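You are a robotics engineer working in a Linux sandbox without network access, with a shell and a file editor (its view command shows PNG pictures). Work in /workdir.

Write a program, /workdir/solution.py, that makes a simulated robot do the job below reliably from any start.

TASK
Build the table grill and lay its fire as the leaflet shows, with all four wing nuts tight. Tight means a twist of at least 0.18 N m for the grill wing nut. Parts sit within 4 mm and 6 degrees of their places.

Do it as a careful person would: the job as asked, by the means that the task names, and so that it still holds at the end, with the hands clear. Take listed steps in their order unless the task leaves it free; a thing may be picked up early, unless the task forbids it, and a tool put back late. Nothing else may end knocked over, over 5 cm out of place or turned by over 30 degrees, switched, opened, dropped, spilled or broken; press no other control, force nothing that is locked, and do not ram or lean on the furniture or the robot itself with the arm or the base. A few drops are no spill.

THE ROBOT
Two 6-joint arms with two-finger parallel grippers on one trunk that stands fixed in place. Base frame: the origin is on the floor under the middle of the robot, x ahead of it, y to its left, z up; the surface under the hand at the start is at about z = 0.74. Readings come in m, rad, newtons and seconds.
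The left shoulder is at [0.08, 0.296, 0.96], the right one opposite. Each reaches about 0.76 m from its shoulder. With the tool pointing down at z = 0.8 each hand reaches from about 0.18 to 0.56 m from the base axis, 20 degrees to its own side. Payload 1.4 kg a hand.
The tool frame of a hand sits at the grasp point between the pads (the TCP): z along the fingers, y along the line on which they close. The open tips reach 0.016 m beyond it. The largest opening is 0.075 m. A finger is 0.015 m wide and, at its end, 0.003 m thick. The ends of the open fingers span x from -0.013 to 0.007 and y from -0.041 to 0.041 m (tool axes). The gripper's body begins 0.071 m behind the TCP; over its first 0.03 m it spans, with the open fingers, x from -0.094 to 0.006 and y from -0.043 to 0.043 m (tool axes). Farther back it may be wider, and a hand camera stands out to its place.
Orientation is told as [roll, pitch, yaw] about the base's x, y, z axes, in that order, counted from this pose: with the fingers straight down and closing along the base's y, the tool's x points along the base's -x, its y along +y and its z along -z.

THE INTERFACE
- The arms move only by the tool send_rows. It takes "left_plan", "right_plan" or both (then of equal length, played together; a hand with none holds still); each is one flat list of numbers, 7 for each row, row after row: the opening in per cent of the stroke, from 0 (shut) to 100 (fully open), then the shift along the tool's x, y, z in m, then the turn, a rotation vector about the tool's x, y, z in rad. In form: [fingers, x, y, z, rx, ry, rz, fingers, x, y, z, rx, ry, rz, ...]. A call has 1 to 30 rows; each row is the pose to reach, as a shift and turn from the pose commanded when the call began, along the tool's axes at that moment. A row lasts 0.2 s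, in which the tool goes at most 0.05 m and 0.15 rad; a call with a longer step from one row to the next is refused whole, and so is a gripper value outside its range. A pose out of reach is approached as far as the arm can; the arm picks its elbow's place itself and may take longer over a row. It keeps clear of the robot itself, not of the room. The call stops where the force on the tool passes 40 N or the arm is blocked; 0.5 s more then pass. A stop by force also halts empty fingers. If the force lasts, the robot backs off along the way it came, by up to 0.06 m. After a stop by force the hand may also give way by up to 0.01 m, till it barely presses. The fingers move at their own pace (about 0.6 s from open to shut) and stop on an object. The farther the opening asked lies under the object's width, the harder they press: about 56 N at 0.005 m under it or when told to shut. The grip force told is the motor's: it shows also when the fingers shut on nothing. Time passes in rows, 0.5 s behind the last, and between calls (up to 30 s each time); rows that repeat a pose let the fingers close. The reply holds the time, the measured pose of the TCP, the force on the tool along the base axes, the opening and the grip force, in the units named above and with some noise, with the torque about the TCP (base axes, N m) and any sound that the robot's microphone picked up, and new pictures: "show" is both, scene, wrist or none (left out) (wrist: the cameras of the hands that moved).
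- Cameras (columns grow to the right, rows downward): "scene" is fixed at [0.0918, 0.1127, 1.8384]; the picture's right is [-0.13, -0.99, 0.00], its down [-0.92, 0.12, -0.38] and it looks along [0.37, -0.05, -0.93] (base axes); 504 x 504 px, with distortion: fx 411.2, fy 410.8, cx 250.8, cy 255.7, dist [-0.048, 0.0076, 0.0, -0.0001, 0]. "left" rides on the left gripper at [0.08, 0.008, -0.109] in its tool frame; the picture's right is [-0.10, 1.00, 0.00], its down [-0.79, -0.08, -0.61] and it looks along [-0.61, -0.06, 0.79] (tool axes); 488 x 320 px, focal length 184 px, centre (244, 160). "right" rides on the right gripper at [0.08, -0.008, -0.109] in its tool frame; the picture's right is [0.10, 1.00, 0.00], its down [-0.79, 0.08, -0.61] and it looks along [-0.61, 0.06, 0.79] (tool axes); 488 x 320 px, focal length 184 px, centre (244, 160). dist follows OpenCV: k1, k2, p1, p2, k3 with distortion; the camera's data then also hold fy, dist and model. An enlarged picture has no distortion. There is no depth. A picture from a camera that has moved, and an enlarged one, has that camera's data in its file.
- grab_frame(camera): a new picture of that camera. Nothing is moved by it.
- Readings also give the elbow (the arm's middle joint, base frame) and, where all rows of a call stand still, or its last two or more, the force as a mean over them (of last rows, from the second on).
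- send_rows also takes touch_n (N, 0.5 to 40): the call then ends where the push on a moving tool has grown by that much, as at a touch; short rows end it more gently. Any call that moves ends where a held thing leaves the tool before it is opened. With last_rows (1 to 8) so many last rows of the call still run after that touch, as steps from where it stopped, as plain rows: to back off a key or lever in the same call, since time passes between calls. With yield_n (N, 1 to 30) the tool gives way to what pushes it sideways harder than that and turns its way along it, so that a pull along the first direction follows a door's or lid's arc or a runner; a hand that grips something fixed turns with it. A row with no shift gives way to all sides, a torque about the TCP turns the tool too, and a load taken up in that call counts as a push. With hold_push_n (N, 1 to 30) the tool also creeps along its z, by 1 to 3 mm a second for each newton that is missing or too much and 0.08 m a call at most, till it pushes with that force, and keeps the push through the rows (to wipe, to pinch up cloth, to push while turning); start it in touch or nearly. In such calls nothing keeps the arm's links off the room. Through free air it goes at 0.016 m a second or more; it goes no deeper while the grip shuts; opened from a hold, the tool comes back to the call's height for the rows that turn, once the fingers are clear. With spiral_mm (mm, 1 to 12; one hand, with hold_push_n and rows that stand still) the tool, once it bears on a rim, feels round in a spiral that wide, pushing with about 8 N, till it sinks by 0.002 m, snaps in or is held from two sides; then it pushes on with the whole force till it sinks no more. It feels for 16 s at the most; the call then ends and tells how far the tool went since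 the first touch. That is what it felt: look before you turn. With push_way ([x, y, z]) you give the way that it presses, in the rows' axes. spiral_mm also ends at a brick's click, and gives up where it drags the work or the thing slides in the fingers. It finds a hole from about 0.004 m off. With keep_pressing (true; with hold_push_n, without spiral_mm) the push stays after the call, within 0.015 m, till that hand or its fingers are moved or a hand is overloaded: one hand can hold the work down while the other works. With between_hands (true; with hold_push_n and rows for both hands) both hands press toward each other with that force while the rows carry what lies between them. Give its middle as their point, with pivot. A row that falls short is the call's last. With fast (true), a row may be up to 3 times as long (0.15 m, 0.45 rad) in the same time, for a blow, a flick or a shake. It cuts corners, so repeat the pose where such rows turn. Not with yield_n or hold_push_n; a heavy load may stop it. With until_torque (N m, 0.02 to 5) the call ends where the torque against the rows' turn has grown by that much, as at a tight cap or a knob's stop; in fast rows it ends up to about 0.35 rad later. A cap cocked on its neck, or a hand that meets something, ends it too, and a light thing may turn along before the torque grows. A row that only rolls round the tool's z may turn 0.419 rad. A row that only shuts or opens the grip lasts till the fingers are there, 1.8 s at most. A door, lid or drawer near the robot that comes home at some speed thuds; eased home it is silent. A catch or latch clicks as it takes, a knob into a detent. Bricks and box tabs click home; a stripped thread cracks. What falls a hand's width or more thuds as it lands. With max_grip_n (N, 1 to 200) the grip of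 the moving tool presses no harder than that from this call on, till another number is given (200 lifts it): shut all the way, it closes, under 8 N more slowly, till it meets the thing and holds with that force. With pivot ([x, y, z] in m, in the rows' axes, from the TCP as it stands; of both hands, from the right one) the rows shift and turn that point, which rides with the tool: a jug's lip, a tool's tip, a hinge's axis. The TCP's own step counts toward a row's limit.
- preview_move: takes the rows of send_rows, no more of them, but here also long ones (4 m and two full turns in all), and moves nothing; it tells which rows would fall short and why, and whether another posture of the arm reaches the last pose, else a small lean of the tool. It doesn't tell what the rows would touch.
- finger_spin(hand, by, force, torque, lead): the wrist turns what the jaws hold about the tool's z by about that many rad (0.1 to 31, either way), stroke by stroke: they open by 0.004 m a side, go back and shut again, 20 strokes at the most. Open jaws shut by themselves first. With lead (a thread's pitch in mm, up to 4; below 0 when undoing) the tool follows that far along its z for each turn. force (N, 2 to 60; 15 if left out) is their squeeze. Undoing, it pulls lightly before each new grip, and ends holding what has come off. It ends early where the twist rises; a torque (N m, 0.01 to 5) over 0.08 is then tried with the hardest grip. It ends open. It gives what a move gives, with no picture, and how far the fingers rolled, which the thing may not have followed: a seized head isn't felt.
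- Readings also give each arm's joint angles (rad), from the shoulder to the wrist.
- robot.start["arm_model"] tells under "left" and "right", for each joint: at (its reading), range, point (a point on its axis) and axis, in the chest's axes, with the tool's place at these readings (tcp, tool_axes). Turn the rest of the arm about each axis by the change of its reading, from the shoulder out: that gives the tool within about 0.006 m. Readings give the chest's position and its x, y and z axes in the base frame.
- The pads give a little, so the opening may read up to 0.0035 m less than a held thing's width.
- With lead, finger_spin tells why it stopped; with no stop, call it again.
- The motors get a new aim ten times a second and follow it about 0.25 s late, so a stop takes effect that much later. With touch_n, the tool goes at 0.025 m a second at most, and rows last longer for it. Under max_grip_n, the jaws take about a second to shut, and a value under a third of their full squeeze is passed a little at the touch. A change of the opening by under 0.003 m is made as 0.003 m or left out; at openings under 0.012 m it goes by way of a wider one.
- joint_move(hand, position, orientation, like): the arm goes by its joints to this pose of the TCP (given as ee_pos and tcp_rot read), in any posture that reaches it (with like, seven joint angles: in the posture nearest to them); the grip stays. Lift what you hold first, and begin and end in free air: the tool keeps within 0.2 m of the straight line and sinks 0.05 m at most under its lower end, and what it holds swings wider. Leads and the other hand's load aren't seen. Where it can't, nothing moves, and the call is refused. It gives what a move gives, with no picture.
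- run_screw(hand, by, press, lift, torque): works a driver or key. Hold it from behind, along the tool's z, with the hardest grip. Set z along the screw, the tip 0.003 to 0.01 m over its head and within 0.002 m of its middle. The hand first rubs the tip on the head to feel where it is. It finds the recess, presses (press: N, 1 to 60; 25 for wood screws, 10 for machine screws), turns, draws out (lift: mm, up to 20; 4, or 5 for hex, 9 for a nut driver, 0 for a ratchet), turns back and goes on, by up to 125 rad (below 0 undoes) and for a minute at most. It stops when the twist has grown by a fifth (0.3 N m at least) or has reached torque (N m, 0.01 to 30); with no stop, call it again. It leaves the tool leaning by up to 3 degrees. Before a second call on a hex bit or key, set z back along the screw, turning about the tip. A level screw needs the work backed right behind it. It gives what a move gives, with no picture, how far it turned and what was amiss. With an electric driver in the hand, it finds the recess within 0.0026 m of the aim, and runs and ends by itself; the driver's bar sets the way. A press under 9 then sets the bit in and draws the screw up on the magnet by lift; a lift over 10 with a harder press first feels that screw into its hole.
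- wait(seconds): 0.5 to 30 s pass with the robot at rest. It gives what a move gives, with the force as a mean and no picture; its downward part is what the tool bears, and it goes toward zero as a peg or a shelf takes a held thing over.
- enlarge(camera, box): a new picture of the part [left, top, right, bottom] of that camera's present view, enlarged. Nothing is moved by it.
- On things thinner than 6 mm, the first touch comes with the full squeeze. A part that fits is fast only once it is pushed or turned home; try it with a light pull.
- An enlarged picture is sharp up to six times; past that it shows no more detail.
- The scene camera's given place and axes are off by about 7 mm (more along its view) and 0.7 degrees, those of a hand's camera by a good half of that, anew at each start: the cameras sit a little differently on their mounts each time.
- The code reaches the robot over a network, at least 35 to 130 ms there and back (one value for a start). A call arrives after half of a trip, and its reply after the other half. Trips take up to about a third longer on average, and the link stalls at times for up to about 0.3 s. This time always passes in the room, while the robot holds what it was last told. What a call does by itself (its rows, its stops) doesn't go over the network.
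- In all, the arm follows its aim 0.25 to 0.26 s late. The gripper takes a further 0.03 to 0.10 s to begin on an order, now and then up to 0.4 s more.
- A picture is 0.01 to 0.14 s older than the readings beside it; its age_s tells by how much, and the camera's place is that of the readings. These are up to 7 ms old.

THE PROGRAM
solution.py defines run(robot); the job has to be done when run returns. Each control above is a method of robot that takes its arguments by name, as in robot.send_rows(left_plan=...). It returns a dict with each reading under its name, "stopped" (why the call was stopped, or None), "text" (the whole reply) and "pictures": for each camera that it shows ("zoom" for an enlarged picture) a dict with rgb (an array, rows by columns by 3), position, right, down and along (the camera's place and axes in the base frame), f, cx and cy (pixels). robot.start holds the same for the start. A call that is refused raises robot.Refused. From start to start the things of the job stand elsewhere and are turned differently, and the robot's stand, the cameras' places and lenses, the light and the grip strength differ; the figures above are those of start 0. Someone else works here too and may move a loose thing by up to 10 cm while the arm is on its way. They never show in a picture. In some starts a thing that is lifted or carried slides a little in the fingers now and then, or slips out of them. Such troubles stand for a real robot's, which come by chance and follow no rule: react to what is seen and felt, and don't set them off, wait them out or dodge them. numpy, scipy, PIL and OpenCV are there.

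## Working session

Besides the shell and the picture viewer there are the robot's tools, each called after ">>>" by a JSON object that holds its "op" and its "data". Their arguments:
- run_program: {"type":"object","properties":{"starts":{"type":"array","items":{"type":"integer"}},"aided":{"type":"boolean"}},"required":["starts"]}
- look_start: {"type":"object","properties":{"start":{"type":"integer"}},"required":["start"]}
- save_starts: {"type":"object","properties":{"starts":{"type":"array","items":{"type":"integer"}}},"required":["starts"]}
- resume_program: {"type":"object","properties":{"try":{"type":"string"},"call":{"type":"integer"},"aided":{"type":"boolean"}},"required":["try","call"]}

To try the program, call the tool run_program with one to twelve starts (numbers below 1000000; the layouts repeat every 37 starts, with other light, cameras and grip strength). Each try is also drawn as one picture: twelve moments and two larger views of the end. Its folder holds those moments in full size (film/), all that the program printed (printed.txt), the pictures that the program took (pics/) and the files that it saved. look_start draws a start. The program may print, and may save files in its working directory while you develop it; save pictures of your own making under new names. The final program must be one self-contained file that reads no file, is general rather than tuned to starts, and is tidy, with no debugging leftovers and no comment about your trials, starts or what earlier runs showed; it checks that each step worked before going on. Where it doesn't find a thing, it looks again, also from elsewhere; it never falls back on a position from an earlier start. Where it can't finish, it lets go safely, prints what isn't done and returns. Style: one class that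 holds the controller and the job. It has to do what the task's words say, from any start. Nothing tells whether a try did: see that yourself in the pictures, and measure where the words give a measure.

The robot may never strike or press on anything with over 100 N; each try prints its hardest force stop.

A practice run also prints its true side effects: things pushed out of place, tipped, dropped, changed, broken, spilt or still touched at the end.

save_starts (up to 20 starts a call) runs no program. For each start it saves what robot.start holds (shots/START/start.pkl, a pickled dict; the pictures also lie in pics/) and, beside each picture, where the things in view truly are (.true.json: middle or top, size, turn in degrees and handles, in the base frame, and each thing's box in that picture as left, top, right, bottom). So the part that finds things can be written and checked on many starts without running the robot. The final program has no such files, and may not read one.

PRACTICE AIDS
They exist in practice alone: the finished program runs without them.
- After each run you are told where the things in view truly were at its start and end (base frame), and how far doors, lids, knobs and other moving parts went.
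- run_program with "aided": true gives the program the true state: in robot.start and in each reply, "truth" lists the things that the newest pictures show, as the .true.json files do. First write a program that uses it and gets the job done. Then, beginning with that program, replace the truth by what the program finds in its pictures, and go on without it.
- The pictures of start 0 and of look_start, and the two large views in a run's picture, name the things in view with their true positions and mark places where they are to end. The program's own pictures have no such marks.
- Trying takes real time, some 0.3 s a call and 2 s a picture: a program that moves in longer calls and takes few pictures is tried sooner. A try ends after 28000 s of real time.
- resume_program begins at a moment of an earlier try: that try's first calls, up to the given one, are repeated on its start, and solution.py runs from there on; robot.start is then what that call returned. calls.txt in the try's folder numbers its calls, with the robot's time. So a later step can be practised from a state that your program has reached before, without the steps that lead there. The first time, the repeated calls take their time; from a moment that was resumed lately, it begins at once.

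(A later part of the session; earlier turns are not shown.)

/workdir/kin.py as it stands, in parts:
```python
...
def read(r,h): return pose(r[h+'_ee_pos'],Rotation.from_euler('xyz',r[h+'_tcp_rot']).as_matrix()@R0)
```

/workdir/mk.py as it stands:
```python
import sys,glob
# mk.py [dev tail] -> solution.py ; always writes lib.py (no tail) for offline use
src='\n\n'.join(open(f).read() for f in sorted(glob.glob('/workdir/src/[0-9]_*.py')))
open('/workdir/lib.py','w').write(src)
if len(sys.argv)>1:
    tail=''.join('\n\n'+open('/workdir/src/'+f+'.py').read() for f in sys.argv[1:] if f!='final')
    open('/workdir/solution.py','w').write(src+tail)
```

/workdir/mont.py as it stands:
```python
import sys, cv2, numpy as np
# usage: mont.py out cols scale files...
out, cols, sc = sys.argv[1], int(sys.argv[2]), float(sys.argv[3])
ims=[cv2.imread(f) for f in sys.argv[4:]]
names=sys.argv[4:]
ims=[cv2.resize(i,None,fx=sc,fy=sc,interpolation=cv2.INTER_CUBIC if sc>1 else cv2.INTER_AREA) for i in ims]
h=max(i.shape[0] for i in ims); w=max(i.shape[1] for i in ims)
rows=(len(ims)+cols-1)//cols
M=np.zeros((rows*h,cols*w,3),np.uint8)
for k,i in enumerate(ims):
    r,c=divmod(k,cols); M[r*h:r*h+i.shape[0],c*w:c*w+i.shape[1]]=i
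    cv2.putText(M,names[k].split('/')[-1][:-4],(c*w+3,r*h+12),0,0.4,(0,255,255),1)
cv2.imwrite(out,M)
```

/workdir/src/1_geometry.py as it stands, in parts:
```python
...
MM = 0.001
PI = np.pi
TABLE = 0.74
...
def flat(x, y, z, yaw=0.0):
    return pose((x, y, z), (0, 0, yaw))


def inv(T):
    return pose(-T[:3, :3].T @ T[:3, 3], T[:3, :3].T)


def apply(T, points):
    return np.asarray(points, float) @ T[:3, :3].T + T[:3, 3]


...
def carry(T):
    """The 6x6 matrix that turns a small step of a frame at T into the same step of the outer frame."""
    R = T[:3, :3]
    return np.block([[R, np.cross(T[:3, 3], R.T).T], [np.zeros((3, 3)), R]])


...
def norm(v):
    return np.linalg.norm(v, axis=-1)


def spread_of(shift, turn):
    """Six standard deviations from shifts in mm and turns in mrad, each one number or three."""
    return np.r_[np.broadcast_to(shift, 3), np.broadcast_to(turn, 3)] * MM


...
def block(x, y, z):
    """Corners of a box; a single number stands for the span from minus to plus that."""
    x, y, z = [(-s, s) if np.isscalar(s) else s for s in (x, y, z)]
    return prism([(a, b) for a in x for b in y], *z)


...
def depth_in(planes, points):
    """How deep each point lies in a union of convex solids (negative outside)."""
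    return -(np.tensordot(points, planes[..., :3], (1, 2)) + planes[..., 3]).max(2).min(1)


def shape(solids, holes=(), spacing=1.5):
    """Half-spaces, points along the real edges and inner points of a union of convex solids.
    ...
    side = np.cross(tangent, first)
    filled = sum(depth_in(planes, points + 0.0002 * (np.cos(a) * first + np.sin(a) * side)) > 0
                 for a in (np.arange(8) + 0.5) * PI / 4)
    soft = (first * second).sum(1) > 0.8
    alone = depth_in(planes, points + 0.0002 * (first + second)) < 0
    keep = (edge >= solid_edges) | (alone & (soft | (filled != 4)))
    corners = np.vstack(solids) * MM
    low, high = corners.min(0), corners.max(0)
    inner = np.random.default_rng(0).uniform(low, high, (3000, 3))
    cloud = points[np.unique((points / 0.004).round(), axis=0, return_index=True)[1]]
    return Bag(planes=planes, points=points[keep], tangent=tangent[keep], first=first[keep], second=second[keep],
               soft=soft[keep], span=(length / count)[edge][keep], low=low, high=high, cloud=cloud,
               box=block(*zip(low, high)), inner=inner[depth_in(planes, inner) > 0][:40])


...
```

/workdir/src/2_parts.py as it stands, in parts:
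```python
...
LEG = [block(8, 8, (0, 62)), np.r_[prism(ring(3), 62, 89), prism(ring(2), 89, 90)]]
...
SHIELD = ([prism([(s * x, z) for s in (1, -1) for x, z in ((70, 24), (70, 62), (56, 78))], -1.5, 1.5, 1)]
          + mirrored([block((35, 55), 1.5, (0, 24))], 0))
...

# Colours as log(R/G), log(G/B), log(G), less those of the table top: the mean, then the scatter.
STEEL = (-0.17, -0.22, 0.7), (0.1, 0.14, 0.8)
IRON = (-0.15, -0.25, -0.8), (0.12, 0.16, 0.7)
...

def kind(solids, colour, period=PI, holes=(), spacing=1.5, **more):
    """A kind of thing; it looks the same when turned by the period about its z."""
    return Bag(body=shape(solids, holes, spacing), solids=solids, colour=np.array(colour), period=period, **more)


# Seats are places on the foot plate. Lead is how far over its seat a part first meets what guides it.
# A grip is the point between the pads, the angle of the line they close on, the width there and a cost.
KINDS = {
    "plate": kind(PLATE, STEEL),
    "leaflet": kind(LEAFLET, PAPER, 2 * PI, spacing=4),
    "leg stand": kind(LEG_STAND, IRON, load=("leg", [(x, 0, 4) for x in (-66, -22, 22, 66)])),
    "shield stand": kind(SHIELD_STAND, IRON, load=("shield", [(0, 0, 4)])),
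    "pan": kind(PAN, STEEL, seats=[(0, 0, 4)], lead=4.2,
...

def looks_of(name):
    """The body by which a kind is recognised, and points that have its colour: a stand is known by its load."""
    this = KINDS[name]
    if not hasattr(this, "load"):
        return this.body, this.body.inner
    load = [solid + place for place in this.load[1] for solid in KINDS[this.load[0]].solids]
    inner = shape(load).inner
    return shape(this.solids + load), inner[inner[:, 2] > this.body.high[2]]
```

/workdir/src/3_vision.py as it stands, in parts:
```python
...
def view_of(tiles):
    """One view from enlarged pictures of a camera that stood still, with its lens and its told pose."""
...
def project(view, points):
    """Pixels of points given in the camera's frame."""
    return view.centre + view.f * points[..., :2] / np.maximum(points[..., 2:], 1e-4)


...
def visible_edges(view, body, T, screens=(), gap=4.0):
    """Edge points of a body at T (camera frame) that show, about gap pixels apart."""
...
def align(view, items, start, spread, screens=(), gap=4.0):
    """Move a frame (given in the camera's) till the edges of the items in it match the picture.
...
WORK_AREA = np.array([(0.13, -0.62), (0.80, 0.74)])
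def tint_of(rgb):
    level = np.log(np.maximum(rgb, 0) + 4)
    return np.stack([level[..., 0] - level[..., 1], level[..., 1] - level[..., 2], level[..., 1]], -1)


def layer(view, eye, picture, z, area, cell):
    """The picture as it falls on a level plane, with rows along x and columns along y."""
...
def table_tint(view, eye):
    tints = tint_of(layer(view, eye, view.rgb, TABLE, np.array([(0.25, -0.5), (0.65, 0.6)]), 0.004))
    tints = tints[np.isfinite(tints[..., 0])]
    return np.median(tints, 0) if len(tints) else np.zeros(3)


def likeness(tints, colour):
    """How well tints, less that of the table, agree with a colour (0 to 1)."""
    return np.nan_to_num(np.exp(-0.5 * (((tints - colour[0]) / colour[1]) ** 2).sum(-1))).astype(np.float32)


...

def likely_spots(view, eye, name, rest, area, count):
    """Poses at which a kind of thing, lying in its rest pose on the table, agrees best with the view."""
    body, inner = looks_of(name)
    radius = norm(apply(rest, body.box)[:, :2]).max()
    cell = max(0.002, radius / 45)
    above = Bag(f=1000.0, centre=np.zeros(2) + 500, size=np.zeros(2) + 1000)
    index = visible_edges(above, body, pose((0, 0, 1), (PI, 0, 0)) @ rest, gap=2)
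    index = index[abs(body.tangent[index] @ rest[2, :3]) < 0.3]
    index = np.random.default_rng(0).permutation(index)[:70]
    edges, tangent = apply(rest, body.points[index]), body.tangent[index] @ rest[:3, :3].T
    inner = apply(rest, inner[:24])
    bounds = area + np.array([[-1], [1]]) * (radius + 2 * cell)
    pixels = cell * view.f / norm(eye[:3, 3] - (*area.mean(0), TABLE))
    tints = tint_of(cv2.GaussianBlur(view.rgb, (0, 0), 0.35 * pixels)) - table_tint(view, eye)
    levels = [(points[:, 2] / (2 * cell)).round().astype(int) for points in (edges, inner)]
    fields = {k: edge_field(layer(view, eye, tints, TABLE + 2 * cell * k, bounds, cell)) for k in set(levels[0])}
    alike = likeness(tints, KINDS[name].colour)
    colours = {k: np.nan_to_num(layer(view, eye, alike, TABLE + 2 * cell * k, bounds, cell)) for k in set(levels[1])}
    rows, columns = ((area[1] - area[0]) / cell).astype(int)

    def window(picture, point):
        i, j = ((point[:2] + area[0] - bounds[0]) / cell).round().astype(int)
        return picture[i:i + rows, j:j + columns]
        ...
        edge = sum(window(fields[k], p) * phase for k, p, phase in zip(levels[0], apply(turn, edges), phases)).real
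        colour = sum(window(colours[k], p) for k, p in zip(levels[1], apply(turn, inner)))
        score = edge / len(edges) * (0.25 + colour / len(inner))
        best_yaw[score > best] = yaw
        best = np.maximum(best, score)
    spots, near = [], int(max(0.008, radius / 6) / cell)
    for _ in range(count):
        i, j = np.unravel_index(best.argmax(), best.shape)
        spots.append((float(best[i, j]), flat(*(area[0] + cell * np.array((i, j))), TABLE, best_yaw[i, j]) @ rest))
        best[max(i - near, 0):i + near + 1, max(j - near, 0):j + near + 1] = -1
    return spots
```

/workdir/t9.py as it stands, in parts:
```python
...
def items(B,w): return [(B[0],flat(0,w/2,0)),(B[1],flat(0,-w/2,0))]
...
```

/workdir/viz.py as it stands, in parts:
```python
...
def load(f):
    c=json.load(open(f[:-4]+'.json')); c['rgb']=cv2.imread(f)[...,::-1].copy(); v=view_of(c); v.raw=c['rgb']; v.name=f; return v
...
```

View /workdir/v/a.png

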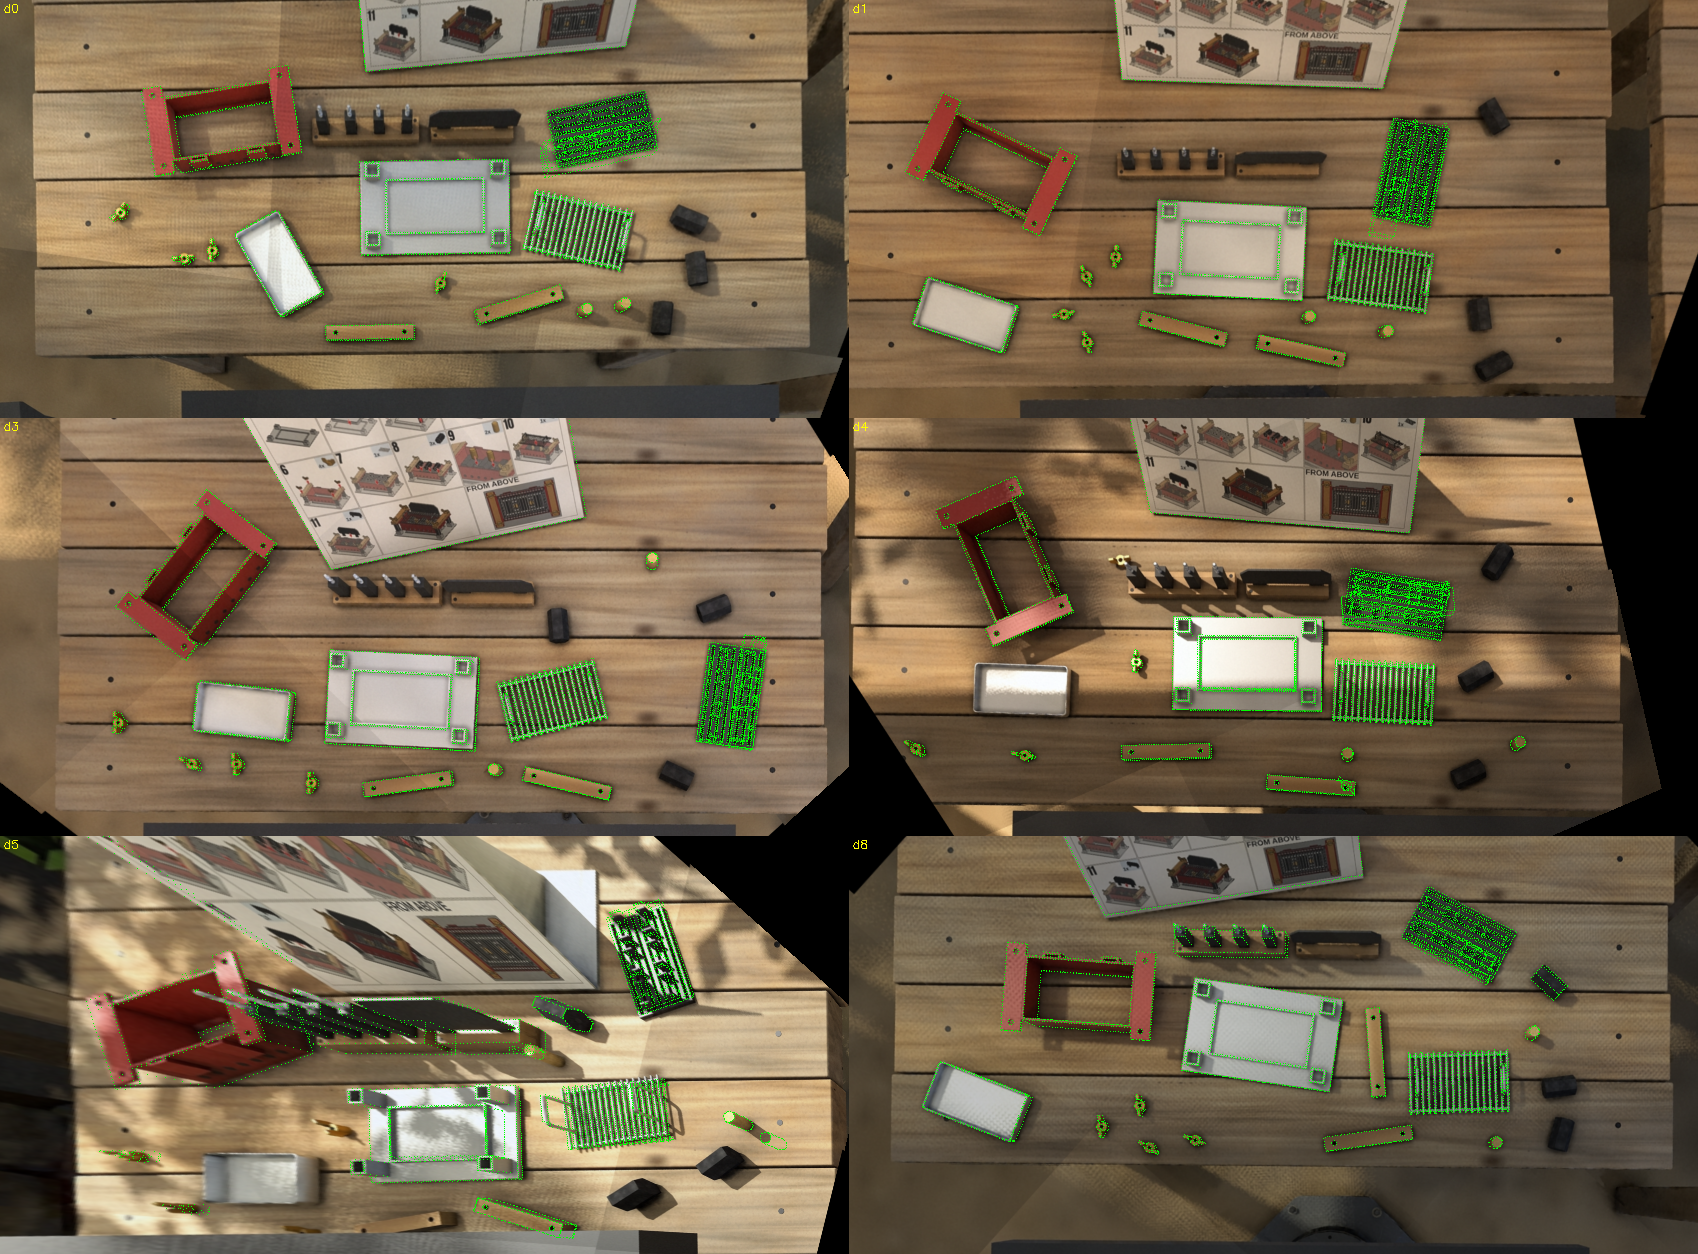

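```bash
cd /workdir; python3 - <<'E'
import re
s=open('src/2_parts.py').read()
a=s.index('def kind(solids'); b=s.index('# Seats are places')
s=s[:a]+'''def kind(solids, colour, period=PI, holes=(), spacing=1.5, load=None, **more):
    """A kind of thing; it looks the same when turned by the period about its z. A stand is known by its load."""
    body = looks = shape(solids, holes, spacing)
    if load:
        loaded = [solid + place for place in load[2] for solid in load[1]]
        looks, inner = shape(solids + loaded), shape(loaded).inner
        looks.inner = inner[inner[:, 2] > body.high[2]]
    return Bag(body=body, looks=looks, colour=np.array(colour), period=period, load=load, **more)


'''+s[b:s.index('def looks_of')].rstrip()+'\n'
s=s.replace('load=("leg", [','load=("leg", LEG, [').replace('load=("shield", [','load=("shield", SHIELD, [')
s=s.replace('''    "plate": kind''','''    "trunk": kind(TRUNK, IRON, spacing=8),
    "plate": kind''').replace('\n# Colours as','TRUNK = [block((-100, 152), 430, (810, 856))]\n\n# Colours as')
open('src/2_parts.py','w').write(s)
s=open('src/1_geometry.py').read()
s=s.replace('''cloud=cloud,
               box=''','''cloud=cloud,
               solids=[s * MM for s in solids], box=''').replace('inner=inner[depth_in(planes, inner) > 0][:40])','inner=inner[:40])')
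s=s.replace('''(3000, 3))
''','''(3000, 3))
    inner = inner[depth_in(planes, inner) > 0]
''')
open('src/1_geometry.py','w').write(s)
s=open('src/3_vision.py').read()
s=s.replace('''def likely_spots(view, eye, name, rest, area, count):''','''def outline(view, points):
    return cv2.convexHull(project(view, points).clip(-1e4, 1e4).astype(np.int32))


def covered(view, screens):
    """The pixels that the screens cover."""
    mask = np.zeros(view.rgb.shape[:2], np.uint8)
    for body, place, _ in screens:
        for corners in body.solids:
            seen = apply(place, corners)
            if seen[:, 2].min() > 0.01:
                cv2.fillConvexPoly(mask, outline(view, seen), 1)
    return cv2.dilate(mask, np.ones((5, 5))) > 0


def likely_spots(view, eye, name, rest, area, mask, count):''')
s=s.replace('    body, inner = looks_of(name)\n','    body = KINDS[name].looks\n').replace('apply(rest, inner[:24])','apply(rest, body.inner[:24])')
s=s.replace('''    levels = [(points''','''    tints[mask] = np.nan
    levels = [(points''')
s=s.replace('''spots.append((float(best[i, j]), flat(*(area[0] + cell * np.array((i, j))), TABLE, best_yaw[i, j]) @ rest))''','''if best[i, j] > 0.08:
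            spots.append(flat(*(area[0] + cell * np.array((i, j))), TABLE, best_yaw[i, j]) @ rest)''')
s+='''

def contrast(view, eye, name, T, mask):
    """How much more the colour of a kind shows on its outline at T (camera frame) than round it."""
    this, wood = KINDS[name], table_tint(view, eye)
    corners = outline(view, apply(T, np.vstack(this.looks.solids)))[:, 0].astype(float)
    rim = np.vstack([corners + (np.roll(corners, 1, 0) - corners) * share for share in (0.25, 0.5, 0.75)])
    outward = rim - corners.mean(0)
    rim += outward / (norm(outward)[:, None] + 1e-9) * (2 + 0.005 * view.f / T[2, 3])
    shares = []
    for pixels in (project(view, apply(T, this.looks.inner)), rim):
        u, v = pixels[((pixels >= 0) & (pixels < view.size - 1)).all(1)].round().astype(int).T
        alike = likeness(tint_of(view.rgb[v, u]) - wood, this.colour)[~mask[v, u]]
        shares.append(alike.sum() / max(len(alike), 0.7 * len(pixels)))
    return shares[0] - 0.7 * shares[1]


def recognise(view, eye, name, screens, area=WORK_AREA, rest=np.eye(4), count=6):
    """Merits and poses of the places where the view may show a kind of thing; screens are the known things."""
    mask, found = covered(view, screens), []
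    spots = likely_spots(view, eye, name, rest, area, mask, count)
    if name == "bowl":
        spots = [spot @ flat(0, 0, 0, yaw) for spot in spots[:2] for yaw in (0, PI)]
    for spot in spots:
        spread = carry(inv(rest)) @ np.diag(spread_of((4, 4, 1.5), (5, 5, 50 if name == "plate" else 100)))
        fit = align(view, [(KINDS[name].looks, np.eye(4))], inv(eye) @ spot, spread, screens)
        found.append((fit.score * (0.5 + contrast(view, eye, name, fit.T, mask)), eye @ fit.T))
    return sorted(found, key=lambda pair: -pair[0])
'''
open('src/3_vision.py','w').write(s)
E
cat > t16.py <<'E'
from lib import *
import pickle,json,time,sys
np.set_printoptions(precision=3,suppress=True,linewidth=170)
N={'plate':1,'leaflet':1,'bowl':1,'pan':1,'rack':1,'grate':1,'leg stand':1,'shield stand':1,'handle':2,'log':3,'lighter':2,'nut':4}
for s in map(int,sys.argv[1:]):
    v=view_of(pickle.load(open(f'runs/011_start{s}/survey.pkl','rb'))[0][1]); t0=time.time(); im=np.nan_to_num(layer(v,v.told,v.rgb,.745,WORK_AREA,.0016)).astype(np.uint8).copy(); S=f'{s} '
    scr=[(KINDS['trunk'].body,inv(v.told),.002)]
    for n,c in N.items():
        got=[]; S+=f' {n}:'
        for m,W in recognise(v,v.told,n,scr,count=2*c+4):
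            if any(norm(W[:2,3]-g[:2,3])<.035 for g in got): continue
            S+=(' |' if len(got)==c else '')+' %d'%(m*100); got.append(W)
            if len(got)>c: break
            T=inv(v.told)@W; b=KINDS[n].looks
            for p in apply(W,b.points[visible_edges(v,b,T,scr)]):
                p=v.told[:3,3]+(p-v.told[:3,3])*(.745-v.told[2,3])/(p[2]-v.told[2,3]); cv2.circle(im,tuple(((p[:2]-WORK_AREA[0])/.0016).round().astype(int)[::-1].tolist()),0,(0,255,0))
            scr.append((b,T,.001))
    print(S,'%.1fs'%(time.time()-t0)); cv2.imwrite(f'v/d{s}.png',im[::-1,::-1,::-1])
E
python3 mk.py; export OMP_NUM_THREADS=1 OPENBLAS_NUM_THREADS=1; (timeout 280 python3 t16.py 0 1 3 4 > v/o1.txt 2>&1 &) ; timeout 280 python3 t16.py 5 6 8 9 11; sleep 2; cat v/o1.txt;  python3 mont.py v/a.png 2 1 v/d0.png v/d6.png v/d3.png v/d4.png v/d5.png v/d9.png
```

```text
5  plate: 88 | 37 leaflet: 44 | 37 bowl: 54 | 27 pan: 70 | 43 rack: 42 | 41 grate: 63 | 26 leg stand: 42 | 36 shield stand: 37 | 30 handle: 74 72 | 47 log: 95 81 73 | 39 lighter: 66 40 | 21 nut: 84 68 42 33 | 30 12.3s
6  plate: 116 | 50 leaflet: 74 | 52 bowl: 79 pan: 92 | 29 rack: 97 | 57 grate: 90 | 49 leg stand: 65 | 54 shield stand: 76 | 33 handle: 83 82 | 29 log: 111 103 100 | 22 lighter: 89 83 | 24 nut: 100 97 97 93 | 11 12.9s
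8  plate: 114 | 48 leaflet: 88 | 61 bowl: 83 pan: 95 | 43 rack: 101 grate: 98 leg stand: 68 | 57 shield stand: 70 | 40 handle: 104 92 | 30 log: 113 98 81 | 25 lighter: 99 69 | 34 nut: 99 96 92 88 | 17 12.7s
9  plate: 120 | 56 leaflet: 83 | 61 bowl: 92 pan: 96 | 36 rack: 98 | 64 grate: 92 | 49 leg stand: 77 | 61 shield stand: 82 | 46 handle: 86 86 log: 106 104 101 | 29 lighter: 84 72 | 39 nut: 88 83 80 78 | 14 12.4s
11  plate: 120 | 54 leaflet: 78 | 42 bowl: 89 pan: 78 | 39 rack: 109 grate: 95 leg stand: 70 | 54 shield stand: 59 | 19 handle: 89 88 | 34 log: 100 99 95 | 32 lighter: 96 84 | 23 nut: 96 95 86 82 | 12 12.5s
0  plate: 98 | 44 leaflet: 91 | 58 bowl: 68 pan: 84 | 41 rack: 101 | 66 grate: 86 | 47 leg stand: 61 | 58 shield stand: 66 | 35 handle: 76 72 log: 102 98 92 | 38 lighter: 84 81 | 30 nut: 90 77 74 68 | 15 12.5s
1  plate: 113 | 42 leaflet: 90 | 57 bowl: 93 pan: 98 | 44 rack: 96 | 59 grate: 90 leg stand: 78 | 64 shield stand: 61 | 55 handle: 94 88 log: 105 95 33 | 29 lighter: 91 80 | 30 nut: 85 81 80 79 | 19 12.6s
3  plate: 85 | 43 leaflet: 75 | 53 bowl: 54 pan: 79 | 44 rack: 70 | 45 grate: 91 | 50 leg stand: 66 | 56 shield stand: 71 | 35 handle: 103 85 log: 109 95 92 lighter: 92 90 | 22 nut: 101 100 91 84 | 4 12.6s
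4  plate: 63 | 32 leaflet: 109 | 65 bowl: 62 pan: 73 | 38 rack: 79 | 70 grate: 82 | 49 leg stand: 51 | 44 shield stand: 63 | 48 handle: 84 83 log: 95 94 80 | 22 lighter: 88 75 | 28 nut: 98 92 60 53 | 23 13.0s
```

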